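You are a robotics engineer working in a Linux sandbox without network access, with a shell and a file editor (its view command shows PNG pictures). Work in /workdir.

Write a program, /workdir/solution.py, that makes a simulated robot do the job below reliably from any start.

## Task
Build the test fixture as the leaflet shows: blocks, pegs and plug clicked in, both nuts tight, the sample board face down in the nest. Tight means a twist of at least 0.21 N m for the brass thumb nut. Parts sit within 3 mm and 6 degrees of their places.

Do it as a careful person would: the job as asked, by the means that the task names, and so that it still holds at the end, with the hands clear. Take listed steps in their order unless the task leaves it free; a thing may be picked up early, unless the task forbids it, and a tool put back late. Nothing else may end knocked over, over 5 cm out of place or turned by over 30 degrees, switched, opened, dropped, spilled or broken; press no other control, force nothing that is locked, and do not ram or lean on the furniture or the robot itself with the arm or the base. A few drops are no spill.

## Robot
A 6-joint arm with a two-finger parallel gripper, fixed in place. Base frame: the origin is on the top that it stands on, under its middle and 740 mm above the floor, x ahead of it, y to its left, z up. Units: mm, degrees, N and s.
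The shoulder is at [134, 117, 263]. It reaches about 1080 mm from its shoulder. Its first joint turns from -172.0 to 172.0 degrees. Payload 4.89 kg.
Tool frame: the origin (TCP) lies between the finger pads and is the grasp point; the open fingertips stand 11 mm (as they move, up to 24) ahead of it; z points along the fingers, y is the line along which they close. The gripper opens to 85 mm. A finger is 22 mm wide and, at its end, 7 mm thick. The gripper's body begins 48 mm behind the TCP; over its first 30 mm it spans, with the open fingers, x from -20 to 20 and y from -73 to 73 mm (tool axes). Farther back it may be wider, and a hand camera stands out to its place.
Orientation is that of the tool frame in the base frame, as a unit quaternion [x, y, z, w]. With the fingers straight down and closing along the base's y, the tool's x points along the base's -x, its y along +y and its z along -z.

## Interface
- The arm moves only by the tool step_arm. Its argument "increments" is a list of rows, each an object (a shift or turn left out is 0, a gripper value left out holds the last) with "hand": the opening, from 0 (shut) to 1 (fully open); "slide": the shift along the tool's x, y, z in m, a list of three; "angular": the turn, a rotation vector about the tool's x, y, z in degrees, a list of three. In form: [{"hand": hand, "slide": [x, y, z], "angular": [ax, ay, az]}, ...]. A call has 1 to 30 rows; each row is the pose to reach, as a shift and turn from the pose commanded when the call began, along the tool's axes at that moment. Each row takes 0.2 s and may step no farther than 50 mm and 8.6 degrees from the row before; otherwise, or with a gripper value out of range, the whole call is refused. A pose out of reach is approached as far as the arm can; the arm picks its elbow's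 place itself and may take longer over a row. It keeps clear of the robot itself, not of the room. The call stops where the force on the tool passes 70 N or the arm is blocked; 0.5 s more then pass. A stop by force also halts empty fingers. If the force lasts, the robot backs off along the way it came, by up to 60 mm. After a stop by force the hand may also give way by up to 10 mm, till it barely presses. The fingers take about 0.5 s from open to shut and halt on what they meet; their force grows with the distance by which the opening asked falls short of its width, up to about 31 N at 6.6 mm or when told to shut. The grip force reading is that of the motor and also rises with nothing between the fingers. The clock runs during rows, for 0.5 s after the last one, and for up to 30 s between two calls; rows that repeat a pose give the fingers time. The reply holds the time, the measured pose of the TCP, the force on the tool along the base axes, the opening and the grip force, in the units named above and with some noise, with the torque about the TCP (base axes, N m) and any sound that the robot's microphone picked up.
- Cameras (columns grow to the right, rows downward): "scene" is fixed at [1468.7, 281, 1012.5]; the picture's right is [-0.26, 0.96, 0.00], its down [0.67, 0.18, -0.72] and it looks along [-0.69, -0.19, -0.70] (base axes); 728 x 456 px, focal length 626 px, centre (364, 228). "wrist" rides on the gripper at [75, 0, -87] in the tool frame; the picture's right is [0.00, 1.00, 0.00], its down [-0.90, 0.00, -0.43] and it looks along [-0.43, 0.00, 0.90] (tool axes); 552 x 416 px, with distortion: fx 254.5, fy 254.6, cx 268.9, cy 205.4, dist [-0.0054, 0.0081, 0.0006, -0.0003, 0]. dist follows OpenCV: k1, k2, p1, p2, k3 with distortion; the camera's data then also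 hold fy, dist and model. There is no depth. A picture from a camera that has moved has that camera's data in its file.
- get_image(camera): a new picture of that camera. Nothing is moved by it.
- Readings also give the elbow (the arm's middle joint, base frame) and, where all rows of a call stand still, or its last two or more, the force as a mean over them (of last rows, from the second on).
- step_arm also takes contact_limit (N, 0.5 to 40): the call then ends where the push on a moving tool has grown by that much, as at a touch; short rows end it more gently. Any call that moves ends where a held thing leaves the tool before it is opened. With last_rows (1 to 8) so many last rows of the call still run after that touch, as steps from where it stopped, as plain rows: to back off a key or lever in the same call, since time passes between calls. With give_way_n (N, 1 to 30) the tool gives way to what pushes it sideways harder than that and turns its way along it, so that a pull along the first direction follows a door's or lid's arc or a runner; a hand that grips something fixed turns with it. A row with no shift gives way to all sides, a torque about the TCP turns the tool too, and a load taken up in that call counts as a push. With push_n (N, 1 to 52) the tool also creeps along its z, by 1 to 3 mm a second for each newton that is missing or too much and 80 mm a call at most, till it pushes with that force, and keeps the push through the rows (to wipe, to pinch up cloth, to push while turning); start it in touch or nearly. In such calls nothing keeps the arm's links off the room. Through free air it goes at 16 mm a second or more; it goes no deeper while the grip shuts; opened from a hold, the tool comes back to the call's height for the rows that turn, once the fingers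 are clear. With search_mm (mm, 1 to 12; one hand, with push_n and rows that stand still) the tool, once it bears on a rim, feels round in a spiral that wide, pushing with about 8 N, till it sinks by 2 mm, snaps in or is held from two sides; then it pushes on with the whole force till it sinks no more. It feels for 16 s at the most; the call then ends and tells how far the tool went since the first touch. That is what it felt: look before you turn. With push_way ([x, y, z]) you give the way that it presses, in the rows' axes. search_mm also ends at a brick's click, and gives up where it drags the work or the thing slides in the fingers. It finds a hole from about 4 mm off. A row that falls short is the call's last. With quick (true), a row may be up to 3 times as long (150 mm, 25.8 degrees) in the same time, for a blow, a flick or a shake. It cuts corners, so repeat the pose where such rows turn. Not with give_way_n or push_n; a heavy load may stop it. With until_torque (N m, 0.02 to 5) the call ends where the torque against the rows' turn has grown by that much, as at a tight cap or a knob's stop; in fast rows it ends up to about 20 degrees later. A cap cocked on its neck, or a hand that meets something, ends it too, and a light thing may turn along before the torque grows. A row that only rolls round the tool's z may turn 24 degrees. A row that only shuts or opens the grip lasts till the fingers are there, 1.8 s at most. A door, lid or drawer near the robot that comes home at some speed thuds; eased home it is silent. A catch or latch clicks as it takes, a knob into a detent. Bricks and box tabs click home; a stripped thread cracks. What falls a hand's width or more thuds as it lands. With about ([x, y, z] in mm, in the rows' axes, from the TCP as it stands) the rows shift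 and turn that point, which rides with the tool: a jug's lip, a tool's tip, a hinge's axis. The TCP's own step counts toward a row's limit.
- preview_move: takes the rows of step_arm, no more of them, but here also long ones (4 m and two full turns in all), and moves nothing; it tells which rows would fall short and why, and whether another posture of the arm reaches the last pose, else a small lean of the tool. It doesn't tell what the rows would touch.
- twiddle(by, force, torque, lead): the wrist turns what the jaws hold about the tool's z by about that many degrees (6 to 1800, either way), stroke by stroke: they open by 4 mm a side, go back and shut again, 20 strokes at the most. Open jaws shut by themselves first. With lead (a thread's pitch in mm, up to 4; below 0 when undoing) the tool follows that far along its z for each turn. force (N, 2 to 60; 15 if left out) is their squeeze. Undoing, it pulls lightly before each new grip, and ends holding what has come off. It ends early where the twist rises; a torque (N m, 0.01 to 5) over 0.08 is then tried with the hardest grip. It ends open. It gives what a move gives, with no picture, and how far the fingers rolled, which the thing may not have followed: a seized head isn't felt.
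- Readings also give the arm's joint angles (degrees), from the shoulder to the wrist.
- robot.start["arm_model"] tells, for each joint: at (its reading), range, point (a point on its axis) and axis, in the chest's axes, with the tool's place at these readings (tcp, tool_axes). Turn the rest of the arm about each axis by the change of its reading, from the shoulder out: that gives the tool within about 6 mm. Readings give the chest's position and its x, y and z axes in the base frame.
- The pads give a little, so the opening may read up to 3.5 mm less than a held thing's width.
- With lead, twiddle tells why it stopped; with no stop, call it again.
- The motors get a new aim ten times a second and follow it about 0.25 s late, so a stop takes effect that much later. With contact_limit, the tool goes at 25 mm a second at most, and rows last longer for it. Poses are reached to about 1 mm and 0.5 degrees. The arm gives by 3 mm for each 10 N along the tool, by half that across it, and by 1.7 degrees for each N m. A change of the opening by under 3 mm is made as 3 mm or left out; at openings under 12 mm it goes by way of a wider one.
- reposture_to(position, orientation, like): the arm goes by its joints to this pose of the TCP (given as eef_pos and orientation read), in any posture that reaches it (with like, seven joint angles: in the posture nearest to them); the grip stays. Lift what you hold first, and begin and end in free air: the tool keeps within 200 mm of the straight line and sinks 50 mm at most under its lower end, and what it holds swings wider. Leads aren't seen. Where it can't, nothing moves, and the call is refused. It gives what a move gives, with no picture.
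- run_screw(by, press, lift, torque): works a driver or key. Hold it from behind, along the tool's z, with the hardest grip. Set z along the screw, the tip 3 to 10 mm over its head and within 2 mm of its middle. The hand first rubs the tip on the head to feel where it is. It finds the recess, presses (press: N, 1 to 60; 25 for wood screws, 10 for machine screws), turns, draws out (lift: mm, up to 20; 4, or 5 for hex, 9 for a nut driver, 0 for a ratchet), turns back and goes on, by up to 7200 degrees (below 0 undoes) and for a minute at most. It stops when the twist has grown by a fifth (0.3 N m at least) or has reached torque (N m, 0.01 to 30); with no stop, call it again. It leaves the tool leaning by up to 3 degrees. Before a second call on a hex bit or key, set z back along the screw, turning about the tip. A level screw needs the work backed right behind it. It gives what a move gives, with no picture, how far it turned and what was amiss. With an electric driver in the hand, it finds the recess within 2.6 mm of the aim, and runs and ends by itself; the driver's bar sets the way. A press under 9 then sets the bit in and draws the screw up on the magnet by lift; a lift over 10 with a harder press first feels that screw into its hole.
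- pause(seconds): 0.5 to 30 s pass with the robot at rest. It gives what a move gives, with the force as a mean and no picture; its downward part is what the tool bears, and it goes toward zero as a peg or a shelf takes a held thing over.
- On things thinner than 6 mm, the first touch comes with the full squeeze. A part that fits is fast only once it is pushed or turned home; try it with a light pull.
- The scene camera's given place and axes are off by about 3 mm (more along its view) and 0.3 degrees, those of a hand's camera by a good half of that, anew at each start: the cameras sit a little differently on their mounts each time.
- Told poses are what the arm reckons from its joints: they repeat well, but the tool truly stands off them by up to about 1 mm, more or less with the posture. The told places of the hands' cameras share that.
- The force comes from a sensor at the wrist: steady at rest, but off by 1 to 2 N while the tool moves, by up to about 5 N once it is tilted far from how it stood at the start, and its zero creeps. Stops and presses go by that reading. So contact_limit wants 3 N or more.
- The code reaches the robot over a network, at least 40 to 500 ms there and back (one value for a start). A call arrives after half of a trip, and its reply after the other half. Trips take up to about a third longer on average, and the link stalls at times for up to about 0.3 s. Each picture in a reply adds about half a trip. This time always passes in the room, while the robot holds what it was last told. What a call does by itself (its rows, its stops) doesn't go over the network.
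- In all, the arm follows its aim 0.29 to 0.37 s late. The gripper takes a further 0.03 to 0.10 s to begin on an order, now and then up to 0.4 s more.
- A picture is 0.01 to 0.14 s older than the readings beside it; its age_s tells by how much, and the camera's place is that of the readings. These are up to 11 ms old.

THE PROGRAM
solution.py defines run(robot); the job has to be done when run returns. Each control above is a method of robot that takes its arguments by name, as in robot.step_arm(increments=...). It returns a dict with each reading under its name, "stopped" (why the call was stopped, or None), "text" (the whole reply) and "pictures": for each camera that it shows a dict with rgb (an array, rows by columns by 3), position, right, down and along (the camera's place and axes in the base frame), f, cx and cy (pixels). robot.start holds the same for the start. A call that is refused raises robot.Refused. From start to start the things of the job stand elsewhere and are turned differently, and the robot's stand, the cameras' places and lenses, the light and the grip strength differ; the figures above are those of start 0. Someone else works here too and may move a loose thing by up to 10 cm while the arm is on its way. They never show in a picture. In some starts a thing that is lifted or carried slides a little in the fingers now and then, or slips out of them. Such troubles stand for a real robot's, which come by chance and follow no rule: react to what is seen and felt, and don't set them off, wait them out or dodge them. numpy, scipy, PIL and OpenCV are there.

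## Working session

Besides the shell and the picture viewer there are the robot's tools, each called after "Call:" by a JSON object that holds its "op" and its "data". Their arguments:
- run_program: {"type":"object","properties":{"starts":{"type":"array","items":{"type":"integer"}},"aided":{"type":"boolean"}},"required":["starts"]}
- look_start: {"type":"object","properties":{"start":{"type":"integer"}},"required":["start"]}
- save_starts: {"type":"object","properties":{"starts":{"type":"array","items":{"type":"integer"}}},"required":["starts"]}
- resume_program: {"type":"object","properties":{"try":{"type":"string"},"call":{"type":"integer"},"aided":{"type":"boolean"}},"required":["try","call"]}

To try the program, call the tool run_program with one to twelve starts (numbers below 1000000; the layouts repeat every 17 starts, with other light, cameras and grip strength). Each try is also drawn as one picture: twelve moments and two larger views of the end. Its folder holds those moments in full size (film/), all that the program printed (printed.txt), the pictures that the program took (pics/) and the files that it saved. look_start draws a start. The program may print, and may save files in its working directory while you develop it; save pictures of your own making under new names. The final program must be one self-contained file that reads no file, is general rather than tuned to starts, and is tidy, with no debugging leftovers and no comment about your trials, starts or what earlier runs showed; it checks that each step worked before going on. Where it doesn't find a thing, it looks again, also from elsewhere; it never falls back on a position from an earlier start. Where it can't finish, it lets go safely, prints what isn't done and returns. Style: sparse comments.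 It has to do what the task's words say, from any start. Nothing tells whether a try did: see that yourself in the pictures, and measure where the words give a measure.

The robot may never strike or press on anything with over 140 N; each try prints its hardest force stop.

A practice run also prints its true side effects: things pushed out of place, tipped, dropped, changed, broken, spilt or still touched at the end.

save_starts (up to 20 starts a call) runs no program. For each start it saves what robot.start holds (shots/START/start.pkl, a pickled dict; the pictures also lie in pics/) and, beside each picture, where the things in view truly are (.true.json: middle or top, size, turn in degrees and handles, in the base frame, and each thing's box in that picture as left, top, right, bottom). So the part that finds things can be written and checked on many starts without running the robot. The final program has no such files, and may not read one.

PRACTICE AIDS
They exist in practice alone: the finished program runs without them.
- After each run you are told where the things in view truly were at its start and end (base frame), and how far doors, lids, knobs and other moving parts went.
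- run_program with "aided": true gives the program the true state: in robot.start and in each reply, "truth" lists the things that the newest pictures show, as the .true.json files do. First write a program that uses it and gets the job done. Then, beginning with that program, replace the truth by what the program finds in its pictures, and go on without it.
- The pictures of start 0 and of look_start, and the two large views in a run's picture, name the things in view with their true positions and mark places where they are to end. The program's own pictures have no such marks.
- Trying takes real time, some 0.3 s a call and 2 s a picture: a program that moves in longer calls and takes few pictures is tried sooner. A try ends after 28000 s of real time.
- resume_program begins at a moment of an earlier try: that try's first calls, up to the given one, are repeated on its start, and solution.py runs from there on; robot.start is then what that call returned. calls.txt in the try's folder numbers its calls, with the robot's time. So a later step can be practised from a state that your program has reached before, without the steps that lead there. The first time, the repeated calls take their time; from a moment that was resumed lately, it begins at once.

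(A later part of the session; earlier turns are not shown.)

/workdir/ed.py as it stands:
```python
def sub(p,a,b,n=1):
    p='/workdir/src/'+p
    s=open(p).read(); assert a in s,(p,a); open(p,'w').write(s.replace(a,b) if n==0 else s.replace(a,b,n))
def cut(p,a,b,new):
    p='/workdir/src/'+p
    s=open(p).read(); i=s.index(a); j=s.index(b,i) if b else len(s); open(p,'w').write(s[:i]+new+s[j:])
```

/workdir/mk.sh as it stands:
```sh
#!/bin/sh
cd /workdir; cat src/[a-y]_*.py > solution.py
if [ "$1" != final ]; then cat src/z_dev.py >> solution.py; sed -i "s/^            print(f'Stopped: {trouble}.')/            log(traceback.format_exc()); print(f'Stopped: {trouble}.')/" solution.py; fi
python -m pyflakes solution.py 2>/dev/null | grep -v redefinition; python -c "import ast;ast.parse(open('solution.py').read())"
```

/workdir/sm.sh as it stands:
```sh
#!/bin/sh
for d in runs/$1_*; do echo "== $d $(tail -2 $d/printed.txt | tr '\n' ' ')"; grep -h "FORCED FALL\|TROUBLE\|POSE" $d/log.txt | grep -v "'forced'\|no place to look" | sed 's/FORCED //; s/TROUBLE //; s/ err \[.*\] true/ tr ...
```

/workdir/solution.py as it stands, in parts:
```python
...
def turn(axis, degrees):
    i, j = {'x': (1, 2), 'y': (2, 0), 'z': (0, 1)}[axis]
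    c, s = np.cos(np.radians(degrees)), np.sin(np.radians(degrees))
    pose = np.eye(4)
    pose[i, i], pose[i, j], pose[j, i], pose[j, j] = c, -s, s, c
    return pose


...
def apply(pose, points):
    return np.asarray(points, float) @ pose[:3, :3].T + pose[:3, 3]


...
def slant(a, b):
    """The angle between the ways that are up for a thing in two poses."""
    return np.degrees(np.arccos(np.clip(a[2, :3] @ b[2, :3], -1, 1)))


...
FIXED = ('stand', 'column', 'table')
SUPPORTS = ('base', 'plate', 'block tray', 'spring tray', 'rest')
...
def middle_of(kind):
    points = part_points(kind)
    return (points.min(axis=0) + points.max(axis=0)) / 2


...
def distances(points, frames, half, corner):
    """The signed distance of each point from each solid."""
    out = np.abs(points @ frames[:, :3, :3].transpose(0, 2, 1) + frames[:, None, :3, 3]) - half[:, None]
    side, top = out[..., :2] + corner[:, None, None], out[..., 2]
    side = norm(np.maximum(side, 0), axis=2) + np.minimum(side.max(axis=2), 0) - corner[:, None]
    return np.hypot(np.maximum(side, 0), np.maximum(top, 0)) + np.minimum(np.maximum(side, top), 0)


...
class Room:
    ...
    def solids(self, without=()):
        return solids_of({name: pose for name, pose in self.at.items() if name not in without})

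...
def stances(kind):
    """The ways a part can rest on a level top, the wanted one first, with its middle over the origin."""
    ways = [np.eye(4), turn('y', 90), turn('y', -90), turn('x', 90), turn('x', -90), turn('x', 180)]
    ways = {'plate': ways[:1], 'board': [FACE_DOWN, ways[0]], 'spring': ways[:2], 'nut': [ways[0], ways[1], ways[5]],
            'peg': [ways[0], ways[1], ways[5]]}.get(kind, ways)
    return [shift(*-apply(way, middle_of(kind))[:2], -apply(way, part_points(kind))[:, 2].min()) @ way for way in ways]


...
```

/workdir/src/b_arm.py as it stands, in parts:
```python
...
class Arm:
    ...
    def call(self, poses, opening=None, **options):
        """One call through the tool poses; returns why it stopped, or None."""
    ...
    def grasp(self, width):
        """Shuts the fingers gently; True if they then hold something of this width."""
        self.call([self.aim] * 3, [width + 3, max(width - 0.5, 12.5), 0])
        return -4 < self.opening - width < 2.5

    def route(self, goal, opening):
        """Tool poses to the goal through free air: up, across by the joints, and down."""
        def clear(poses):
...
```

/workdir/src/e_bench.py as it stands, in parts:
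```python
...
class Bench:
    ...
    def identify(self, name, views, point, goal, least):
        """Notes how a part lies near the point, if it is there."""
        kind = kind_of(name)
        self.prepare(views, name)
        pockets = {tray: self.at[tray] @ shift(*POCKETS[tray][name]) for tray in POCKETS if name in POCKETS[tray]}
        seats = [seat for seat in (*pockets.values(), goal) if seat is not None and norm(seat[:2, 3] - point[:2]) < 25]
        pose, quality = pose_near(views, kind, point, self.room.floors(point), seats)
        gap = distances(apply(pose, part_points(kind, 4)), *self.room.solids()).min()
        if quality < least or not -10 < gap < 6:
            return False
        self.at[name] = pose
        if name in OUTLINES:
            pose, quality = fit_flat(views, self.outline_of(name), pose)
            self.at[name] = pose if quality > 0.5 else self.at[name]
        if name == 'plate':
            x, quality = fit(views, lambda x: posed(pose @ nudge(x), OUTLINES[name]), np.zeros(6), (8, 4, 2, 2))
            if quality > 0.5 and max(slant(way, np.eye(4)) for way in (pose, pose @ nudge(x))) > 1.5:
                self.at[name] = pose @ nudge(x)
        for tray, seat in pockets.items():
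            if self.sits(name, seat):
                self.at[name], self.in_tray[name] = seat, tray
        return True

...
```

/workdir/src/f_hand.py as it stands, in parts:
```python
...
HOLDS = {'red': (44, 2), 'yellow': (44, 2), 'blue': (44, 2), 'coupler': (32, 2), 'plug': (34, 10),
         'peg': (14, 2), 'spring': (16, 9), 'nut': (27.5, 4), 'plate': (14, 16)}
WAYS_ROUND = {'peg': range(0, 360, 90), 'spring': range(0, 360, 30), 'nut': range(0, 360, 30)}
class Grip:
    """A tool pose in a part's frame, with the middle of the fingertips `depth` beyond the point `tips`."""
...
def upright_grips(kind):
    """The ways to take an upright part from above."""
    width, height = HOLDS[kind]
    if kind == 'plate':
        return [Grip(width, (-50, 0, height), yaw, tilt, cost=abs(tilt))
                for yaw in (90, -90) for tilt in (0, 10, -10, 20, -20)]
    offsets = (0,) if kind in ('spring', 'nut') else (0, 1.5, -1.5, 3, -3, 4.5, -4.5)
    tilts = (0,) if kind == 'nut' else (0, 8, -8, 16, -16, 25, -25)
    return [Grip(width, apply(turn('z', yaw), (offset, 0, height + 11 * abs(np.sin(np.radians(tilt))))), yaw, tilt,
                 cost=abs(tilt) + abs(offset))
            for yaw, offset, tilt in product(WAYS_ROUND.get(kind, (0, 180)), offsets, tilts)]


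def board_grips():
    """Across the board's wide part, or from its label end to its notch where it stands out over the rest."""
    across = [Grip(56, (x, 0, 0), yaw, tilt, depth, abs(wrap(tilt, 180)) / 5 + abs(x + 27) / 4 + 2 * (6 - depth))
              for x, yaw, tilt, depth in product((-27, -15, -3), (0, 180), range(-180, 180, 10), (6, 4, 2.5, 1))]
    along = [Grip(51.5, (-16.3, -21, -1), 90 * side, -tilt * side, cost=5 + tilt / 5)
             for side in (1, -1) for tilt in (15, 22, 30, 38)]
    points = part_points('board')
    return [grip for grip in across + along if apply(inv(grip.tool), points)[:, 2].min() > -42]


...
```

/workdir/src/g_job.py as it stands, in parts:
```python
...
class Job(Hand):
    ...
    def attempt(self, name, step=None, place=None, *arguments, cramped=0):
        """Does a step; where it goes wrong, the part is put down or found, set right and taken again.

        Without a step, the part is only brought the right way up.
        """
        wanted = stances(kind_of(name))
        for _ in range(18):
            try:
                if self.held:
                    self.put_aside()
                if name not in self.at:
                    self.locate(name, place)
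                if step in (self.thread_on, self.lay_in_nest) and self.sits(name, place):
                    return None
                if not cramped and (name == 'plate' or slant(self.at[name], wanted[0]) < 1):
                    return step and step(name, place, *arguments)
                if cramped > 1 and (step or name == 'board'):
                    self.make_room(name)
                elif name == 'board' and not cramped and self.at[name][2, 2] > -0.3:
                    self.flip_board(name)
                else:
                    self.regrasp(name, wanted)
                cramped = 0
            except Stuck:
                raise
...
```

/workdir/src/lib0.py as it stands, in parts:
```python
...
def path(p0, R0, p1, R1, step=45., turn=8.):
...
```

View /workdir/v/a.png

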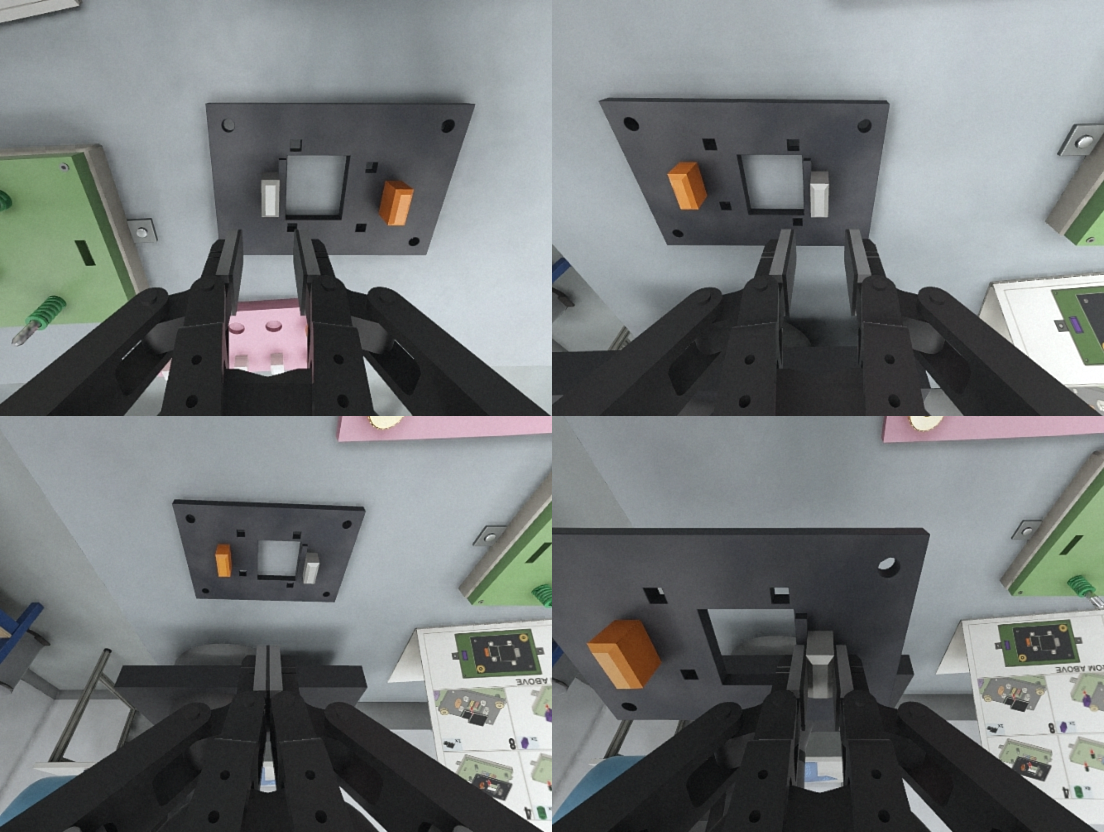

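```bash
cd /workdir && cp -r src src_bak37 && python - <<'E'
from ed import *
cut('f_hand.py','    width, height = HOLDS[kind]\n','def board_grips','''    width, height = HOLDS[kind]
    if kind == 'plate':
        ways = [((-50, 0), yaw, tilt, 0) for yaw in (90, -90) for tilt in (0, 10, -10, 20, -20)]
    else:
        offsets = (0,) if kind in ('spring', 'nut') else (0, 1.5, -1.5, 3, -3, 4.5, -4.5)
        tilts = (0,) if kind == 'nut' else (0, 8, -8, 16, -16, 25, -25)
        ways = [(apply(turn('z', yaw), (offset, 0, 0))[:2], yaw, tilt, offset)
                for yaw, offset, tilt in product(WAYS_ROUND.get(kind, (0, 180)), offsets, tilts)]
    return [Grip(width, (*spot, height + 11 * abs(np.sin(np.radians(tilt)))), yaw, tilt, cost=abs(tilt) + abs(offset))
            for spot, yaw, tilt, offset in ways]


''')
sub('b_arm.py','''        self.call([self.aim] * 3, [width + 3, max(width - 0.5, 12.5), 0])
        return''','''        try:
            self.call([self.aim] * 3, [width + 3, max(width - 0.5, 12.5), 0])
        except Bump:
            return False
        return''')
sub('g_job.py','''                if not cramped and (name == 'plate' or slant(self.at[name], wanted[0]) < 1):
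                    return step and step(name, place, *arguments)
''','''                ready = name == 'plate' or slant(self.at[name], wanted[0]) < 1
                if ready and not cramped and (step or self.at[name][2, 3] < 12):
                    return step and step(name, place, *arguments)
''')
sub('g_job.py','Without a step, the part is only brought the right way up.','Without a step, the part is only set on the table the right way up.')
sub('e_bench.py','''        if quality < least or not -10 < gap < 6:
            return False
''','''        other_part = distances(apply(pose, middle_of(kind))[None], *self.room.solids(SUPPORTS)).min() < 2.5
        if quality < least or not -10 < gap < 6 or other_part:
            return False
''')
E
grep -n "CORES" src/d_find.py | head -3; sed -n '/^CORES/,/}/p' src/d_find.py; python - <<'E'
import sys; sys.path.insert(0,'/workdir')
import os; os.system('cd /workdir; ./mk.sh final')
import solution as S, numpy as np
for k in ('board','plate','nut','spring','peg','red','plug','coupler'):
    for st in S.stances(k):
        print(k, S.apply(st,S.middle_of(k)).round(1), round(st[2,3],1), end=' | ')
    print()
import final_042 as F
for k in ('peg','red','nut','spring','plug','coupler','plate'):
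    a,b=S.upright_grips(k),F.upright_grips(k); print(k,len(a),len(b),max(np.abs(x.tool-y.tool).max()+abs(x.cost-y.cost) for x,y in zip(a,b)))
E
```

```text
45:CORES = {'red': ('red', 3, 4, 12), 'yellow': ('yellow', 3, 4, 12), 'blue': ('blue', 3, 4, 12),
51:    _, radius, low, high = CORES[kind_of(name)]
CORES = {'red': ('red', 3, 4, 12), 'yellow': ('yellow', 3, 4, 12), 'blue': ('blue', 3, 4, 12),
         'coupler': ('orange', 4, 15, 17), 'plug': ('plug', 5, 12, 30), 'spring': ('spring', 4, 10, 20),
         'peg': ('white', 3, 8, 14), 'nut': ('nut', 8, 8, 14)}
board [0.  0.  5.1] 8.3 | board [0.  0.  5.2] 2.0 | 
plate [ 0.  0. 16.] 0.0 | 
nut [0.  0.  7.5] 0.0 | nut [ 0.   0.  13.8] 13.8 | nut [0.  0.  7.5] 15.0 | 
spring [ 0.  0. 11.] 0.0 | spring [0.  0.  7.5] 7.5 | 
peg [ 0.  0. 12.] 8.0 | peg [0. 0. 7.] 7.0 | peg [ 0.  0. 12.] 16.0 | 
red [ 0.  0. 17.] 8.0 | red [0. 0. 6.] 6.0 | red [0. 0. 6.] 6.0 | red [ 0.  0. 22.] 22.0 | red [ 0.  0. 22.] 22.0 | red [ 0.  0. 17.] 26.0 | 
plug [ 0.  0. 21.] 8.0 | plug [0. 0. 8.] 8.0 | plug [0. 0. 8.] 8.0 | plug [ 0.  0. 17.] 17.0 | plug [ 0.  0. 17.] 17.0 | plug [ 0.  0. 21.] 34.0 | 
coupler [ 0.   0.  12.5] 8.0 | coupler [ 0.  0. 10.] 10.0 | coupler [ 0.  0. 10.] 10.0 | coupler [ 0.  0. 16.] 16.0 | coupler [ 0.  0. 16.] 16.0 | coupler [ 0.   0.  12.5] 17.0 | 
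peg 196 196 0.0
red 98 98 0.0
nut 12 12 0.0
spring 84 84 0.0
plug 98 98 0.0
coupler 98 98 0.0
plate 10 10 3.7622215765823626
```

```bash
cd /workdir && python - <<'E'
from ed import *
sub('e_bench.py','''        other_part = distances(apply(pose, middle_of(kind))[None], *self.room.solids(SUPPORTS)).min() < 2.5
        if quality < least or not -10 < gap < 6 or other_part:
''','''        to_parts = distances(apply(pose, middle_of(kind))[None], *self.room.solids(FIXED + SUPPORTS)).min()
        if quality < least or not -10 < gap < 6 or to_parts < 2.5:
''')
E
./mk.sh; tail -1 runs/043_start103/solution.py >> solution.py; tail -2 solution.py
```

```text
        print(traceback.format_exc().split('\n')[-2]); log(traceback.format_exc())
FALL = {'peg': 0.2, 'spring': 0.2, 'nut': 0.25, 'red': .2, 'yellow': .2, 'blue': .2, 'coupler': .2, 'plug': .25, 'board': 0.2}
```

Call:
{"op": "run_program", "data": {"starts": [103,110,120,123,124,125,126,127,128,129], "aided": true}}

```text
start 103: the program ran to its end; ended at 1161 s after 363 calls; force stops 0; side effects: none; picture: runs/054_start103/film.png
truly, at the start (base frame, mm): nest plate middle [286.0, -156.0, 16.0], turned 87.0 degrees; green spring middle [441.0, -330.0, 19.0], turned 92.0 degrees; green spring middle [440.0, -290.0, 19.0], turned 92.0 degrees; green spring middle [439.0, -250.0, 19.0], turned 92.0 degrees; green spring middle [438.0, -210.0, 19.0], turned 92.0 degrees; sample board middle [262.0, -733.0, 19.0], turned 4.0 degrees; red probe block middle [390.0, -760.0, 23.0], turned 113.0 degrees; yellow probe block middle [360.0, -690.0, 23.0], turned 113.0 degrees; blue probe block middle [420.0, -830.0, 23.0], turned 113.0 degrees; coil coupler middle [405.0, -795.0, 19.0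], turned 113.0 degrees; brass thumb nut middle [486.0, -161.0, 21.0], turned 92.0 degrees; brass thumb nut middle [436.0, -163.0, 21.0], turned 92.0 degrees; white guide peg middle [491.0, -328.0, 18.0], turned 92.0 degrees; white guide peg middle [490.0, -288.0, 18.0], turned 92.0 degrees; white guide peg middle [489.0, -248.0, 18.0], turned 92.0 degrees; white guide peg middle [488.0, -208.0, 18.0], turned 92.0 degrees
truly, at the end (base frame, mm): nest plate middle [320.0, -480.0, 72.0], turned 90.0 degrees; green spring middle [370.0, -560.0, 45.0], turned 90.0 degrees; sample board middle [465.0, -513.0, 5.0], turned -31.0 degrees; red probe block middle [320.0, -509.0, 43.0], turned 90.0 degrees; yellow probe block middle [320.0, -492.0, 43.0], turned 90.0 degrees; blue probe block middle [320.0, -475.0, 43.0], turned 90.0 degrees; brass thumb nut middle [487.0, -321.0, 21.0], turned 87.0 degrees; brass thumb nut middle [436.0, -163.0, 21.0], turned 92.0 degrees; white guide peg middle [467.0, -374.0, 7.0], turned -80.0 degrees; white guide peg middle [490.0, -288.0, 18.0], turned 92.0 degrees; white guide peg middle [489.0, -248.0, 18.0], turned 92.0 degrees; white guide peg middle [488.0, -208.0, 18.0], turned 92.0 degrees; coding plug middle [375.0, -725.0, 27.0], turned 113.0 degrees; leaflet middle [86.0, -538.0, 133.0], turned 97.0 degrees; sample rest middle [262.0, -733.0, 7.0], turned 94.0 degrees; spring holder middle [464.0, -244.0, 7.0], turned 92.0 degrees
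Stopped: the nut 1 cannot be found.
Not fitted: plug, peg 1, peg 2, peg 3, peg 4, nut 1, nut 2, board

start 110: the program ran to its end; ended at 1359 s after 592 calls; force stops 0; side effects: none; picture: runs/054_start110/film.png
truly, at the start (base frame, mm): nest plate middle [259.0, -206.0, 16.0], turned 99.0 degrees; green spring middle [425.0, -308.0, 19.0], turned 94.0 degrees; green spring middle [423.0, -268.0, 19.0], turned 94.0 degrees; green spring middle [420.0, -229.0, 19.0], turned 94.0 degrees; green spring middle [417.0, -189.0, 19.0], turned 94.0 degrees; sample board middle [157.0, -648.0, 19.0], turned -7.0 degrees; red probe block middle [367.0, -779.0, 23.0], turned 90.0 degrees; yellow probe block middle [367.0, -703.0, 23.0], turned 90.0 degrees; blue probe block middle [367.0, -855.0, 23.0], turned 90.0 degrees; coil coupler middle [367.0, -817.0, 19.0], turned 90.0 degrees; brass thumb nut middle [463.0, -138.0, 21.0], turned 94.0 degrees; brass thumb nut middle [414.0, -142.0, 21.0], turned 94.0 degrees; white guide peg middle [475.0, -305.0, 18.0], turned 94.0 degrees; white guide peg middle [473.0, -265.0, 18.0], turned 94.0 degrees; white guide peg middle [470.0, -225.0, 18.0], turned 94.0 degrees; white guide peg middle [467.0, -185.0, 18.0], turned 94.0 degrees
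truly, at the end (base frame, mm): nest plate middle [320.0, -481.0, 72.0], turned 90.0 degrees; sample board middle [321.0, -481.0, 71.0], turned 179.0 degrees; blue probe block middle [320.0, -475.0, 43.0], turned 90.0 degrees; brass thumb nut middle [370.0, -560.0, 73.0], turned 62.0 degrees; brass thumb nut middle [270.0, -400.0, 73.0], turned 63.0 degrees; white guide peg middle [284.0, -511.0, 71.0], turned 90.0 degrees; white guide peg middle [356.0, -511.0, 71.0], turned 90.0 degrees; white guide peg middle [302.0, -451.0, 71.0], turned 0.0 degrees; white guide peg middle [356.0, -451.0, 71.0], turned 90.0 degrees; coding plug middle [320.0, -356.0, 47.0], turned 90.0 degrees; sample rest middle [157.0, -648.0, 7.0], turned 83.0 degrees; leaflet middle [4.0, -494.0, 133.0], turned 88.0 degrees; spring holder middle [444.0, -222.0, 7.0], turned 94.0 degrees; probe block holder middle [367.0, -779.0, 7.0], turned 90.0 degrees
The fixture is built.

start 120: the program ran to its end; ended at 1415 s after 603 calls; force stops 0; side effects: none; picture: runs/054_start120/film.png
truly, at the start (base frame, mm): nest plate middle [286.0, -156.0, 16.0], turned 87.0 degrees; green spring middle [441.0, -330.0, 19.0], turned 92.0 degrees; green spring middle [440.0, -290.0, 19.0], turned 92.0 degrees; green spring middle [439.0, -250.0, 19.0], turned 92.0 degrees; green spring middle [438.0, -210.0, 19.0], turned 92.0 degrees; sample board middle [262.0, -733.0, 19.0], turned 4.0 degrees; red probe block middle [390.0, -760.0, 23.0], turned 113.0 degrees; yellow probe block middle [360.0, -690.0, 23.0], turned 113.0 degrees; blue probe block middle [420.0, -830.0, 23.0], turned 113.0 degrees; coil coupler middle [405.0, -795.0, 19.0], turned 113.0 degrees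; brass thumb nut middle [486.0, -161.0, 21.0], turned 92.0 degrees; brass thumb nut middle [436.0, -163.0, 21.0], turned 92.0 degrees; white guide peg middle [491.0, -328.0, 18.0], turned 92.0 degrees; white guide peg middle [490.0, -288.0, 18.0], turned 92.0 degrees; white guide peg middle [489.0, -248.0, 18.0], turned 92.0 degrees; white guide peg middle [488.0, -208.0, 18.0], turned 92.0 degrees
truly, at the end (base frame, mm): nest plate middle [320.0, -480.0, 72.0], turned 90.0 degrees; green spring middle [370.0, -560.0, 45.0], turned 100.0 degrees; sample board middle [320.0, -480.0, 71.0], turned -180.0 degrees; brass thumb nut middle [370.0, -560.0, 73.0], turned 66.0 degrees; brass thumb nut middle [270.0, -400.0, 73.0], turned 65.0 degrees; white guide peg middle [285.0, -510.0, 71.0], turned 90.0 degrees; white guide peg middle [356.0, -510.0, 71.0], turned -90.0 degrees; white guide peg middle [302.0, -450.0, 71.0], turned 180.0 degrees; white guide peg middle [356.0, -450.0, 71.0], turned 0.0 degrees; coding plug middle [320.0, -356.0, 47.0], turned 90.0 degrees; leaflet middle [86.0, -538.0, 133.0], turned 97.0 degrees; spring holder middle [464.0, -244.0, 7.0], turned 92.0 degrees; sample rest middle [262.0, -733.0, 7.0], turned 94.0 degrees; probe block holder middle [390.0, -760.0, 7.0], turned 113.0 degrees
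The fixture is built.

start 123: the program ran to its end; ended at 1259 s after 433 calls; force stops 0; side effects: none; picture: runs/054_start123/film.png
truly, at the start (base frame, mm): nest plate middle [668.0, 387.0, 16.0], turned 20.0 degrees; green spring middle [734.0, 172.0, 19.0], turned 46.0 degrees; green spring middle [761.0, 201.0, 19.0], turned 46.0 degrees; green spring middle [789.0, 230.0, 19.0], turned 46.0 degrees; green spring middle [817.0, 259.0, 19.0], turned 46.0 degrees; sample board middle [253.0, -132.0, 19.0], turned -77.0 degrees; red probe block middle [353.0, -232.0, 23.0], turned 34.0 degrees; yellow probe block middle [416.0, -190.0, 23.0], turned 34.0 degrees; blue probe block middle [290.0, -275.0, 23.0], turned 34.0 degrees; coil coupler middle [322.0, -254.0, 19.0], turned 34.0 degrees; brass thumb nut middle [885.0, 258.0, 21.0], turned 46.0 degrees; brass thumb nut middle [849.0, 293.0, 21.0], turned 46.0 degrees; white guide peg middle [770.0, 137.0, 18.0], turned 46.0 degrees; white guide peg middle [798.0, 166.0, 18.0], turned 46.0 degrees; white guide peg middle [825.0, 195.0, 18.0], turned 46.0 degrees; white guide peg middle [853.0, 224.0, 18.0], turned 46.0 degrees
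truly, at the end (base frame, mm): nest plate middle [452.0, 70.0, 72.0], turned 45.0 degrees; green spring middle [360.0, 49.0, 45.0], turned 45.0 degrees; green spring middle [474.0, 162.0, 45.0], turned 45.0 degrees; sample board middle [553.0, -12.0, 5.0], turned 164.0 degrees; red probe block middle [432.0, 50.0, 43.0], turned 45.0 degrees; yellow probe block middle [444.0, 62.0, 43.0], turned 45.0 degrees; blue probe block middle [456.0, 74.0, 43.0], turned 45.0 degrees; brass thumb nut middle [431.0, -21.0, 73.0], turned -29.0 degrees; brass thumb nut middle [474.0, 163.0, 73.0], turned 21.0 degrees; white guide peg middle [443.0, 75.0, 63.0], turned 45.0 degrees; white guide peg middle [798.0, 166.0, 18.0], turned 46.0 degrees; white guide peg middle [825.0, 195.0, 18.0], turned 46.0 degrees; white guide peg middle [853.0, 224.0, 18.0], turned 46.0 degrees; coding plug middle [385.0, -211.0, 27.0], turned 34.0 degrees; leaflet middle [262.0, 268.0, 133.0], turned 63.0 degrees
Stopped: the peg 1 could not be fitted.
Not fitted: plug, peg 1, peg 2, peg 3, peg 4, board

start 124: the program ran to its end; ended at 650 s after 208 calls; force stops 0; side effects: none; picture: runs/054_start124/film.png
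truly, at the start (base frame, mm): nest plate middle [654.0, 379.0, 16.0], turned 73.0 degrees; green spring middle [662.0, 114.0, 19.0], turned 43.0 degrees; green spring middle [691.0, 141.0, 19.0], turned 43.0 degrees; green spring middle [720.0, 169.0, 19.0], turned 43.0 degrees; green spring middle [749.0, 196.0, 19.0], turned 43.0 degrees; sample board middle [227.0, -99.0, 19.0], turned -40.0 degrees; red probe block middle [437.0, -157.0, 23.0], turned 39.0 degrees; yellow probe block middle [496.0, -109.0, 23.0], turned 39.0 degrees; blue probe block middle [378.0, -205.0, 23.0], turned 39.0 degrees; coil coupler middle [407.0, -181.0, 19.0], turned 39.0 degrees; brass thumb nut middle [818.0, 191.0, 21.0], turned 43.0 degrees; brass thumb nut middle [784.0, 228.0, 21.0], turned 43.0 degrees; white guide peg middle [696.0, 77.0, 18.0], turned 43.0 degrees; white guide peg middle [725.0, 105.0, 18.0], turned 43.0 degrees; white guide peg middle [754.0, 132.0, 18.0], turned 43.0 degrees; white guide peg middle [783.0, 159.0, 18.0], turned 43.0 degrees
truly, at the end (base frame, mm): nest plate middle [654.0, 379.0, 16.0], turned 73.0 degrees; green spring middle [662.0, 114.0, 19.0], turned 43.0 degrees; green spring middle [691.0, 141.0, 19.0], turned 43.0 degrees; green spring middle [720.0, 169.0, 19.0], turned 43.0 degrees; green spring middle [749.0, 196.0, 19.0], turned 43.0 degrees; sample board middle [597.0, 31.0, 5.0], turned 164.0 degrees; red probe block middle [432.0, 50.0, 43.0], turned 45.0 degrees; yellow probe block middle [444.0, 62.0, 43.0], turned 45.0 degrees; blue probe block middle [456.0, 74.0, 43.0], turned 45.0 degrees; coil coupler middle [477.0, -57.0, 16.0], turned 30.0 degrees; brass thumb nut middle [818.0, 191.0, 21.0], turned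 43.0 degrees; brass thumb nut middle [784.0, 228.0, 21.0], turned 43.0 degrees; white guide peg middle [696.0, 77.0, 18.0], turned 43.0 degrees; white guide peg middle [725.0, 105.0, 18.0], turned 43.0 degrees; white guide peg middle [754.0, 132.0, 18.0], turned 43.0 degrees; white guide peg middle [783.0, 159.0, 18.0], turned 43.0 degrees
Stopped: the coupler cannot be found.
Not fitted: coupler, plug, spring 1, spring 2, spring 3, spring 4, peg 1, peg 2, peg 3, peg 4, nut 1, nut 2, plate, board

start 125: the program ran to its end; ended at 404 s after 145 calls; force stops 0; side effects: none; picture: runs/054_start125/film.png
truly, at the start (base frame, mm): nest plate middle [681.0, 356.0, 16.0], turned 49.0 degrees; green spring middle [717.0, 222.0, 19.0], turned 46.0 degrees; green spring middle [745.0, 251.0, 19.0], turned 46.0 degrees; green spring middle [772.0, 280.0, 19.0], turned 46.0 degrees; green spring middle [800.0, 309.0, 19.0], turned 46.0 degrees; sample board middle [293.0, -42.0, 19.0], turned -57.0 degrees; red probe block middle [401.0, -138.0, 23.0], turned 34.0 degrees; yellow probe block middle [464.0, -96.0, 23.0], turned 34.0 degrees; blue probe block middle [339.0, -181.0, 23.0], turned 34.0 degrees; coil coupler middle [370.0, -159.0, 19.0], turned 34.0 degrees; brass thumb nut middle [868.0, 308.0, 21.0], turned 46.0 degrees; brass thumb nut middle [832.0, 343.0, 21.0], turned 46.0 degrees; white guide peg middle [753.0, 187.0, 18.0], turned 46.0 degrees; white guide peg middle [781.0, 216.0, 18.0], turned 46.0 degrees; white guide peg middle [808.0, 245.0, 18.0], turned 46.0 degrees; white guide peg middle [836.0, 274.0, 18.0], turned 46.0 degrees
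truly, at the end (base frame, mm): nest plate middle [681.0, 356.0, 16.0], turned 49.0 degrees; green spring middle [717.0, 222.0, 19.0], turned 46.0 degrees; green spring middle [745.0, 251.0, 19.0], turned 46.0 degrees; green spring middle [772.0, 280.0, 19.0], turned 46.0 degrees; green spring middle [800.0, 309.0, 19.0], turned 46.0 degrees; sample board middle [574.0, 8.0, 5.0], turned 163.0 degrees; red probe block middle [432.0, 50.0, 43.0], turned 45.0 degrees; yellow probe block middle [444.0, 62.0, 43.0], turned 45.0 degrees; blue probe block middle [456.0, 74.0, 43.0], turned 45.0 degrees; coil coupler middle [356.0, -34.0, 14.0], turned 13.0 degrees; brass thumb nut middle [868.0, 308.0, 21.0], turned 46.0 degrees; brass thumb nut middle [832.0, 343.0, 21.0], turned 46.0 degrees; white guide peg middle [753.0, 187.0, 18.0], turned 46.0 degrees; white guide peg middle [781.0, 216.0, 18.0], turned 46.0 degrees; white guide peg middle [808.0, 245.0, 18.0], turned 46.0 degrees; white guide peg middle [836.0, 274.0, 18.0], turned 46.0 degrees
Stopped: the coupler cannot be found.
Not fitted: coupler, plug, spring 1, spring 2, spring 3, spring 4, peg 1, peg 2, peg 3, peg 4, nut 1, nut 2, plate, board

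start 126: the program ran to its end; ended at 1279 s after 413 calls; force stops 0; side effects: none; picture: runs/054_start126/film.png
truly, at the start (base frame, mm): nest plate middle [605.0, 309.0, 16.0], turned 24.0 degrees; green spring middle [701.0, 197.0, 19.0], turned 43.0 degrees; green spring middle [730.0, 224.0, 19.0], turned 43.0 degrees; green spring middle [759.0, 252.0, 19.0], turned 43.0 degrees; green spring middle [789.0, 279.0, 19.0], turned 43.0 degrees; sample board middle [288.0, -7.0, 19.0], turned -54.0 degrees; red probe block middle [370.0, -177.0, 23.0], turned 46.0 degrees; yellow probe block middle [424.0, -123.0, 23.0], turned 46.0 degrees; blue probe block middle [317.0, -231.0, 23.0], turned 46.0 degrees; coil coupler middle [344.0, -204.0, 19.0], turned 46.0 degrees; brass thumb nut middle [857.0, 275.0, 21.0], turned 43.0 degrees; brass thumb nut middle [823.0, 311.0, 21.0], turned 43.0 degrees; white guide peg middle [735.0, 161.0, 18.0], turned 43.0 degrees; white guide peg middle [764.0, 188.0, 18.0], turned 43.0 degrees; white guide peg middle [794.0, 215.0, 18.0], turned 43.0 degrees; white guide peg middle [823.0, 243.0, 18.0], turned 43.0 degrees
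truly, at the end (base frame, mm): nest plate middle [453.0, 70.0, 72.0], turned 45.0 degrees; green spring middle [360.0, 50.0, 45.0], turned 45.0 degrees; green spring middle [545.0, 93.0, 45.0], turned 45.0 degrees; green spring middle [474.0, 163.0, 45.0], turned 36.0 degrees; sample board middle [549.0, -13.0, 5.0], turned 165.0 degrees; red probe block middle [432.0, 50.0, 43.0], turned 45.0 degrees; yellow probe block middle [444.0, 62.0, 43.0], turned 45.0 degrees; blue probe block middle [456.0, 74.0, 43.0], turned 45.0 degrees; brass thumb nut middle [540.0, -16.0, 18.0], turned 43.0 degrees; brass thumb nut middle [823.0, 311.0, 21.0], turned 43.0 degrees; white guide peg middle [735.0, 161.0, 18.0], turned 43.0 degrees; white guide peg middle [764.0, 188.0, 18.0], turned 43.0 degrees; white guide peg middle [793.0, 215.0, 18.0], turned 43.0 degrees; white guide peg middle [823.0, 243.0, 18.0], turned 43.0 degrees; coding plug middle [397.0, -150.0, 27.0], turned 45.0 degrees; leaflet middle [308.0, 286.0, 133.0], turned 44.0 degrees
Stopped: the nut 1 cannot be found.
Not fitted: plug, peg 1, peg 2, peg 3, peg 4, nut 1, nut 2, board

start 127: the program ran to its end; ended at 1360 s after 471 calls; force stops 0; side effects: none; picture: runs/054_start127/film.png
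truly, at the start (base frame, mm): nest plate middle [259.0, -206.0, 16.0], turned 99.0 degrees; green spring middle [425.0, -308.0, 19.0], turned 94.0 degrees; green spring middle [423.0, -268.0, 19.0], turned 94.0 degrees; green spring middle [420.0, -229.0, 19.0], turned 94.0 degrees; green spring middle [417.0, -189.0, 19.0], turned 94.0 degrees; sample board middle [157.0, -648.0, 19.0], turned -7.0 degrees; red probe block middle [367.0, -779.0, 23.0], turned 90.0 degrees; yellow probe block middle [367.0, -703.0, 23.0], turned 90.0 degrees; blue probe block middle [367.0, -855.0, 23.0], turned 90.0 degrees; coil coupler middle [367.0, -817.0, 19.0], turned 90.0 degrees; brass thumb nut middle [463.0, -138.0, 21.0], turned 94.0 degrees; brass thumb nut middle [414.0, -142.0, 21.0], turned 94.0 degrees; white guide peg middle [475.0, -305.0, 18.0], turned 94.0 degrees; white guide peg middle [473.0, -265.0, 18.0], turned 94.0 degrees; white guide peg middle [470.0, -225.0, 18.0], turned 94.0 degrees; white guide peg middle [467.0, -185.0, 18.0], turned 94.0 degrees
truly, at the end (base frame, mm): nest plate middle [320.0, -481.0, 72.0], turned 90.0 degrees; sample board middle [463.0, -459.0, 5.0], turned -29.0 degrees; red probe block middle [320.0, -509.0, 43.0], turned 90.0 degrees; yellow probe block middle [320.0, -492.0, 43.0], turned 90.0 degrees; blue probe block middle [320.0, -475.0, 43.0], turned 90.0 degrees; brass thumb nut middle [370.0, -560.0, 73.0], turned 67.0 degrees; brass thumb nut middle [270.0, -400.0, 73.0], turned 62.0 degrees; white guide peg middle [332.0, -499.0, 64.0], turned 90.0 degrees; white guide peg middle [473.0, -265.0, 18.0], turned 94.0 degrees; white guide peg middle [470.0, -225.0, 18.0], turned 94.0 degrees; white guide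 peg middle [467.0, -185.0, 18.0], turned 94.0 degrees; coding plug middle [367.0, -741.0, 27.0], turned 90.0 degrees; sample rest middle [157.0, -648.0, 7.0], turned 83.0 degrees; leaflet middle [4.0, -494.0, 133.0], turned 88.0 degrees; spring holder middle [444.0, -222.0, 7.0], turned 94.0 degrees; probe block holder middle [367.0, -779.0, 7.0], turned 90.0 degrees
Stopped: the peg 1 could not be fitted.
Not fitted: plug, peg 1, peg 2, peg 3, peg 4, board

start 128: the program ran to its end; ended at 1314 s after 564 calls; force stops 0; side effects: none; picture: runs/054_start128/film.png
truly, at the start (base frame, mm): nest plate middle [622.0, 386.0, 16.0], turned 30.0 degrees; green spring middle [673.0, 225.0, 19.0], turned 40.0 degrees; green spring middle [703.0, 251.0, 19.0], turned 40.0 degrees; green spring middle [734.0, 276.0, 19.0], turned 40.0 degrees; green spring middle [765.0, 302.0, 19.0], turned 40.0 degrees; sample board middle [274.0, -43.0, 19.0], turned -21.0 degrees; red probe block middle [300.0, -223.0, 23.0], turned 66.0 degrees; yellow probe block middle [331.0, -154.0, 23.0], turned 66.0 degrees; blue probe block middle [269.0, -293.0, 23.0], turned 66.0 degrees; coil coupler middle [285.0, -258.0, 19.0], turned 66.0 degrees; brass thumb nut middle [833.0, 293.0, 21.0], turned 40.0 degrees; brass thumb nut middle [801.0, 332.0, 21.0], turned 40.0 degrees; white guide peg middle [705.0, 187.0, 18.0], turned 40.0 degrees; white guide peg middle [735.0, 212.0, 18.0], turned 40.0 degrees; white guide peg middle [766.0, 238.0, 18.0], turned 40.0 degrees; white guide peg middle [797.0, 263.0, 18.0], turned 40.0 degrees
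truly, at the end (base frame, mm): nest plate middle [453.0, 70.0, 72.0], turned 45.0 degrees; green spring middle [361.0, 49.0, 45.0], turned 45.0 degrees; green spring middle [474.0, 162.0, 45.0], turned -9.0 degrees; sample board middle [453.0, 71.0, 71.0], turned 135.0 degrees; brass thumb nut middle [431.0, -21.0, 73.0], turned 20.0 degrees; brass thumb nut middle [474.0, 163.0, 73.0], turned 21.0 degrees; white guide peg middle [406.0, 74.0, 71.0], turned -45.0 degrees; white guide peg middle [457.0, 24.0, 71.0], turned -134.0 degrees; white guide peg middle [461.0, 105.0, 71.0], turned -45.0 degrees; white guide peg middle [499.0, 67.0, 71.0], turned 45.0 degrees; coding plug middle [540.0, 158.0, 47.0], turned 45.0 degrees; leaflet middle [279.0, 236.0, 133.0], turned 54.0 degrees
The fixture is built.

start 129: the program ran to its end; ended at 1061 s after 436 calls; force stops 0; side effects: none; picture: runs/054_start129/film.png
truly, at the start (base frame, mm): nest plate middle [625.0, 326.0, 16.0], turned 36.0 degrees; green spring middle [731.0, 171.0, 19.0], turned 46.0 degrees; green spring middle [759.0, 199.0, 19.0], turned 46.0 degrees; green spring middle [787.0, 228.0, 19.0], turned 46.0 degrees; green spring middle [815.0, 257.0, 19.0], turned 46.0 degrees; sample board middle [208.0, -147.0, 19.0], turned -58.0 degrees; red probe block middle [337.0, -210.0, 23.0], turned 63.0 degrees; yellow probe block middle [372.0, -142.0, 23.0], turned 63.0 degrees; blue probe block middle [302.0, -277.0, 23.0], turned 63.0 degrees; coil coupler middle [320.0, -243.0, 19.0], turned 63.0 degrees; brass thumb nut middle [883.0, 255.0, 21.0], turned 46.0 degrees; brass thumb nut middle [847.0, 290.0, 21.0], turned 46.0 degrees; white guide peg middle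 [767.0, 136.0, 18.0], turned 46.0 degrees; white guide peg middle [795.0, 164.0, 18.0], turned 46.0 degrees; white guide peg middle [822.0, 193.0, 18.0], turned 46.0 degrees; white guide peg middle [850.0, 222.0, 18.0], turned 46.0 degrees
truly, at the end (base frame, mm): nest plate middle [453.0, 70.0, 72.0], turned 45.0 degrees; sample board middle [453.0, 70.0, 71.0], turned 135.0 degrees; brass thumb nut middle [431.0, -21.0, 73.0], turned 18.0 degrees; brass thumb nut middle [474.0, 163.0, 73.0], turned 21.0 degrees; white guide peg middle [406.0, 74.0, 71.0], turned 45.0 degrees; white guide peg middle [457.0, 24.0, 71.0], turned -135.0 degrees; white guide peg middle [461.0, 105.0, 71.0], turned 135.0 degrees; white guide peg middle [499.0, 66.0, 71.0], turned 135.0 degrees; coding plug middle [540.0, 158.0, 47.0], turned 45.0 degrees; leaflet middle [312.0, 331.0, 133.0], turned 44.0 degrees; probe block holder middle [338.0, -210.0, 7.0], turned 63.0 degrees; sample rest middle [208.0, -147.0, 7.0], turned 32.0 degrees
The fixture is built.
```

```bash
cd /workdir && ./sm.sh 054 100 | sed "s/Cramped ('no room to take the [a-z 0-9]*',) plan<fetch<regrasp|//g; s/Cramped ('no room to take the [a-z 0-9]*',) regrasp/CR/g" | cut -c1-2000; cat src/d_find.py | sed -n 40,60p
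```

```text
== runs/054_start103 Stopped: the nut 1 cannot be found. Not fitted: plug, peg 1, peg 2, peg 3, peg 4, nut 1, nut 2, board 
FALL nut 1 0.41|POSE nut 3 q2.47 [ 488. -320.   20.] tilt 0 true tilt 0|POSE nut 3 q-0.05 [ 320. -323.   18.] tilt 54 true tilt 0|POSE nut 3 q0.14 [ 404. -395.   12.] tilt 111 true tilt 0|POSE nut 3 q-0.03 [ 376. -338.    2.] tilt 79 true tilt 0|POSE nut 3 q1.92 [ 313. -495.   41.] tilt 91 true tilt 0|POSE nut 3 q1.52 [ 312. -495.   44.] tilt 103 true tilt 0|POSE nut 3 q1.37 [ 312. -494.   43.] tilt 106 true tilt 0|POSE nut 3 q2.46 [ 488. -321.   20.] tilt 0 true tilt 0|POSE nut 3 q2.50 [ 488. -320.   20.] tilt 0 true tilt 0|POSE nut 3 q-0.17 [ 319. -321.   18.] tilt 115 true tilt 0|POSE nut 3 q-0.56 [ 320. -315.   11.] tilt 121 true tilt 0|POSE nut 3 q-0.72 [ 320. -319.    9.] tilt 59 true tilt 0|POSE nut 3 q2.49 [ 488. -321.   20.] tilt 0 true tilt 0|POSE nut 3 q1.17 [ 313. -521.   80.] tilt 90 true tilt 0|POSE nut 3 q2.00 [ 316. -491.   42.] tilt 70 true tilt 0|POSE nut 3 q1.40 [ 323. -494.   48.] tilt 90 true tilt 0|POSE nut 3 q1.97 [ 314. -495.   41.] tilt 91 true tilt 0|POSE nut 3 q1.49 [ 312. -495.   44.] tilt 101 true tilt 0|POSE nut 3 q1.33 [ 316. -494.   48.] tilt 90 true tilt 0|POSE nut 3 q1.67 [ 316. -489.   48.] tilt 90 true tilt 0|Stuck ('the nut 1 cannot be found',) locate|
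== runs/054_start110 The fixture is built. 
FALL board 0.59|POSE board 3 q2.14 [ 331. -531.   39.] tilt 175 true tilt 174|POSE board 3 q2.45 [ 261. -672.    5.] tilt 175 true tilt 174|FALL peg 2 0.36|POSE peg 3 q1.68 [ 452. -345.    7.] tilt 90 true tilt 90|POSE peg 3 q1.86 [ 461. -643.    7.] tilt 90 true tilt 90|POSE peg 3 q2.17 [ 461. -553.   12.] tilt 0 true tilt 0|FALL peg 3 0.50|POSE peg 3 q1.92 [ 434. -383.    7.] tilt 90 true tilt 90|POSE peg 3 q1.89 [ 461. -643.    7.] tilt 90 true tilt 90|POSE peg 3 q2.13 [ 461. -463.   12.] tilt 0 true tilt 0|FALL peg 4 0.44|POSE peg 3 q1.83 [ 437. -308.   20.] tilt 90 true tilt 90|POSE peg 3 q2.10 [ 462. -643.   12.] tilt 0 true tilt 0|
== runs/054_start120 The fixture is built. 
FALL board 0.57|POSE board 3 q1.78 [ 305. -647.   13.] tilt 15 true tilt 11|FALL spring 2 0.35|POSE spring 3 q2.42 [ 431. -373.    8.] tilt 90 true tilt 90|CR|CR|POSE spring 3 q2.46 [ 435. -384.    8.] tilt 90 true tilt 90|POSE spring 3 q2.76 [ 460. -402.   11.] tilt 0 true tilt 0|FALL spring 3 0.46|POSE spring 3 q2.64 [ 422. -302.   24.] tilt 0 true tilt 0|Lost ('it left the fingers',) fetch<screw_on|POSE nut 3 q2.66 [ 434. -165.   20.] tilt 0 true tilt 0|
== runs/054_start123 Stopped: the peg 1 could not be fitted. Not fitted: plug, peg 1, peg 2, peg 3, peg 4, board 
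FALL spring 3 0.55|POSE spring 3 q2.73 [682. 147.  11.] tilt 0 true tilt 0|FALL nut 1 0.95|POSE nut 3 q1.61 [445.  66.  48.] tilt 90 true tilt 180|POSE nut 3 q1.90 [441.  60.  48.] tilt 90 true tilt 180|POSE nut 3 q2.67 [ 550. -110.    8.] tilt 180 true tilt 180|POSE nut 3 q2.35 [647. 243.  14.] tilt 90 true tilt 90|POSE nut 3 q3.27 [688. 285.   8.] tilt 0 true tilt 0|FALL peg 1 0.91|POSE peg 3 q1.81 [444.  76.  63.] tilt 88 true tilt 90|CR|CR|POSE peg 3 q1.82 [443.  75.  63.] tilt 86 true tilt 90|CR|CR|POSE peg 3 q1.83 [443.  76.  63.] tilt 90 true tilt 90|CR|CR|POSE peg 3 q1.70 [444.  75.  63.] tilt 85 true tilt 90|CR|CR|POSE peg 3 q1.83 [444.  75.  63.] tilt 85 true tilt 90|CR|CR|POSE peg 3 q1.81 [443.  75.  63.] tilt 86 true tilt 90|CR|CR|Trouble ('the peg 1 could not be fitted',) |
== runs/054_start124 Stopped: the coupler cannot be found. Not fitted: coupler, plug, spring 1, spring 2, spring 3, spring 4, peg 1, peg 2, peg 3, peg 4, nut 1, nut 2, plate, board 
FALL yellow 0.43|POSE yellow 3 q2.51 [488. -49.  17.] tilt 0 true tilt 0|Cramped ('no room to take the yellow',) plan<fetch<click_in|POSE yellow 3 q2.68 [543. -38.  17.] tilt 0 true tilt 0|FALL coupler 0.91|POSE coupler 3 q1.66 [477. -57.  16.] tilt 90 true tilt 90|Lost ('the coupler is not where it was',) fetch<regrasp|Trouble ('out of reach',) travel<look<overview<survey<locate|Stuck ('the coupler cannot be found',) locate|
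== runs/054_start125 Stopped: the coupler cannot be found. Not fitted: coupler, plug, spring 1, spring 2, spring 3, spring 4, peg 1, peg 2, peg 3, peg 4, nut 1, nut 2, plate, board 
FALL coupler 0.42|Trouble ('out of reach',) travel<look<overview<survey<locate|Stuck ('the coupler cannot be found',) locate|
== runs/054_start126 Stopped: the nut 1 cannot be found. Not fitted: plug, peg 1, peg 2, peg 3, peg 4, nut 1, nut 2, board 
FALL red 0.43|POSE red 3 q2.35 [420. -69.  17.] tilt 0 true tilt 0|Trouble ('something is in the way',) settle<take<fetch<click_in|POSE red 3 q2.35 [420. -69.  17.] tilt 0 true tilt 0|FALL nut 1 0.81|POSE nut 3 q1.85 [442.  62.  48.] tilt 90 true tilt 6|POSE nut 3 q2.01 [437.  66.  37.] tilt 89 true tilt 6|POSE nut 3 q1.83 [444.  58.  48.] tilt 90 true tilt 6|POSE nut 3 q1.48 [439.  63.  44.] tilt 101 true tilt 6|POSE nut 3 q2.19 [440.  62.  48.] tilt 90 true tilt 6|POSE nut 3 q1.37 [438.  67.  42.] tilt 102 true tilt 6|POSE nut 3 q1.34 [444.  60.  48.] tilt 90 true tilt 6|POSE nut 3 q1.83 [440.  70.  42.] tilt 84 true tilt 6|POSE nut 3 q2.01 [436.  66.  42.] tilt 90 true tilt 6|POSE nut 3 q0.90 [442.  67.  31.] tilt 87 true tilt 6|POSE nut 3 q2.05 [439.  64.  48.] tilt 90 true tilt 6|POSE nut 3 q1.61 [443.  68.  48.] tilt 90 true tilt 6|POSE nut 3 q1.60 [439.  64.  42.] tilt 93 true tilt 6|POSE nut 3 q2.00 [442.  60.  48.] tilt 90 true tilt 6|POSE nut 3 q1.49 [448.  63.  48.] tilt 90 true tilt 6|POSE nut 3 q0.02 [414.  33.  68.] tilt 98 true tilt 6|Trouble ('out of reach',) travel<look<overview<survey<locate|POSE nut 3 q1.45 [435.  66.  43.] tilt 99 true tilt 6|POSE nut 3 q2.13 [442.  60.  48.] tilt 90 true tilt 6|POSE nut 3 q1.61 [445.  66.  48.] tilt 90 true tilt 6|POSE nut 3 q1.65 [445.  66.  48.] tilt 90 true tilt 6|Stuck ('the nut 1 cannot be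 found',) locate|
== runs/054_start127 Stopped: the peg 1 could not be fitted. Not fitted: plug, peg 1, peg 2, peg 3, peg 4, board 
FALL blue 0.94|POSE blue 3 q2.40 [ 326. -495.   66.] tilt 81 true tilt 83|POSE blue 3 q2.19 [ 461. -704.   17.] tilt 0 true tilt 0|FALL coupler 0.59|POSE coupler 3 q1.93 [ 359. -617.   12.] tilt 0 true tilt 0|FALL spring 1 0.57|POSE spring 3 q2.37 [ 412. -451.   11.] tilt 0 true tilt 0|FALL peg 1 0.73|POSE peg 3 q1.77 [ 333. -499.   66.] tilt 107 true tilt 103|CR|CR|POSE peg 3 q1.75 [ 333. -499.   66.] tilt 106 true tilt 103|CR|CR|POSE peg 3 q1.83 [ 333. -499.   65.] tilt 105 true tilt 103|CR|CR|POSE peg 3 q1.83 [ 333. -499.   65.] tilt 104 true tilt 103|CR|CR|POSE peg 3 q1.81 [ 333. -499.   65.] tilt 105 true tilt 103|CR|CR|POSE peg 3 q1.82 [ 333. -499.   65.] tilt 105 true tilt 103|CR|CR|Trouble ('the peg 1 could not be fitted',) |
== runs/054_start128 The fixture is built. 
FALL board 0.40|POSE board 3 q1.66 [368. -56.   5.] tilt 0 true tilt 5|FALL yellow 0.51|POSE yellow 3 q2.25 [405. -64.  17.] tilt 0 true tilt 0|FALL coupler 0.39|POSE coupler 3 q2.05 [ 395. -167.   12.] tilt 0 true tilt 0|Lost ('the coupler was not gripped',) take<fetch<click_in|POSE coupler 3 q1.89 [421. -81.  12.] tilt 0 true tilt 0|FALL spring 4 0.31|POSE spring 3 q2.60 [708. 260.  24.] tilt 0 true tilt 0|FALL peg 4 0.43|POSE peg 3 q2.02 [709. 164.  25.] tilt 0 true tilt 0|
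== runs/054_start129 The fixture is built. 
FALL spring 1 0.57|POSE spring 3 q2.82 [622. 104.  11.] tilt 0 true tilt 180|FALL spring 4 0.31|POSE spring 3 q2.85 [735. 280.  11.] tilt 0 true tilt 180|FALL peg 2 0.40|POSE peg 3 q2.08 [689.  80.  12.] tilt 0 true tilt 0|
                       + [ring(9.3, PLATE_THICK, 0, x, y, True, 10) for x in (-80, 80) for y in (-50, 50)]),
}
LEAST_SCORE = {'spring tray': 0.3, 'block tray': 0.3, 'plate': 0.6, 'board': 0.55}

# a part's colour, and the radius and heights of a core that shows it
CORES = {'red': ('red', 3, 4, 12), 'yellow': ('yellow', 3, 4, 12), 'blue': ('blue', 3, 4, 12),
         'coupler': ('orange', 4, 15, 17), 'plug': ('plug', 5, 12, 30), 'spring': ('spring', 4, 10, 20),
         'peg': ('white', 3, 8, 14), 'nut': ('nut', 8, 8, 14)}


def core(name):
    _, radius, low, high = CORES[kind_of(name)]
    return np.vstack([ring(2 * radius, z, 0, count=8)[:, :3] for z in np.linspace(low, high, 3)])


def find_base(views, frame, size):
    """The base's pose; its slots tell which end is which."""
    pose, score = match(views, PATTERNS['base'], frame, size, range(0, 180, 3), 3.0)
    slots = [(x, y + dy, BASE_TOP) for x, y, _, _ in SLOTS.values() for dy in (-8, -4, 0, 4, 8)]

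    def shade(candidate):
```

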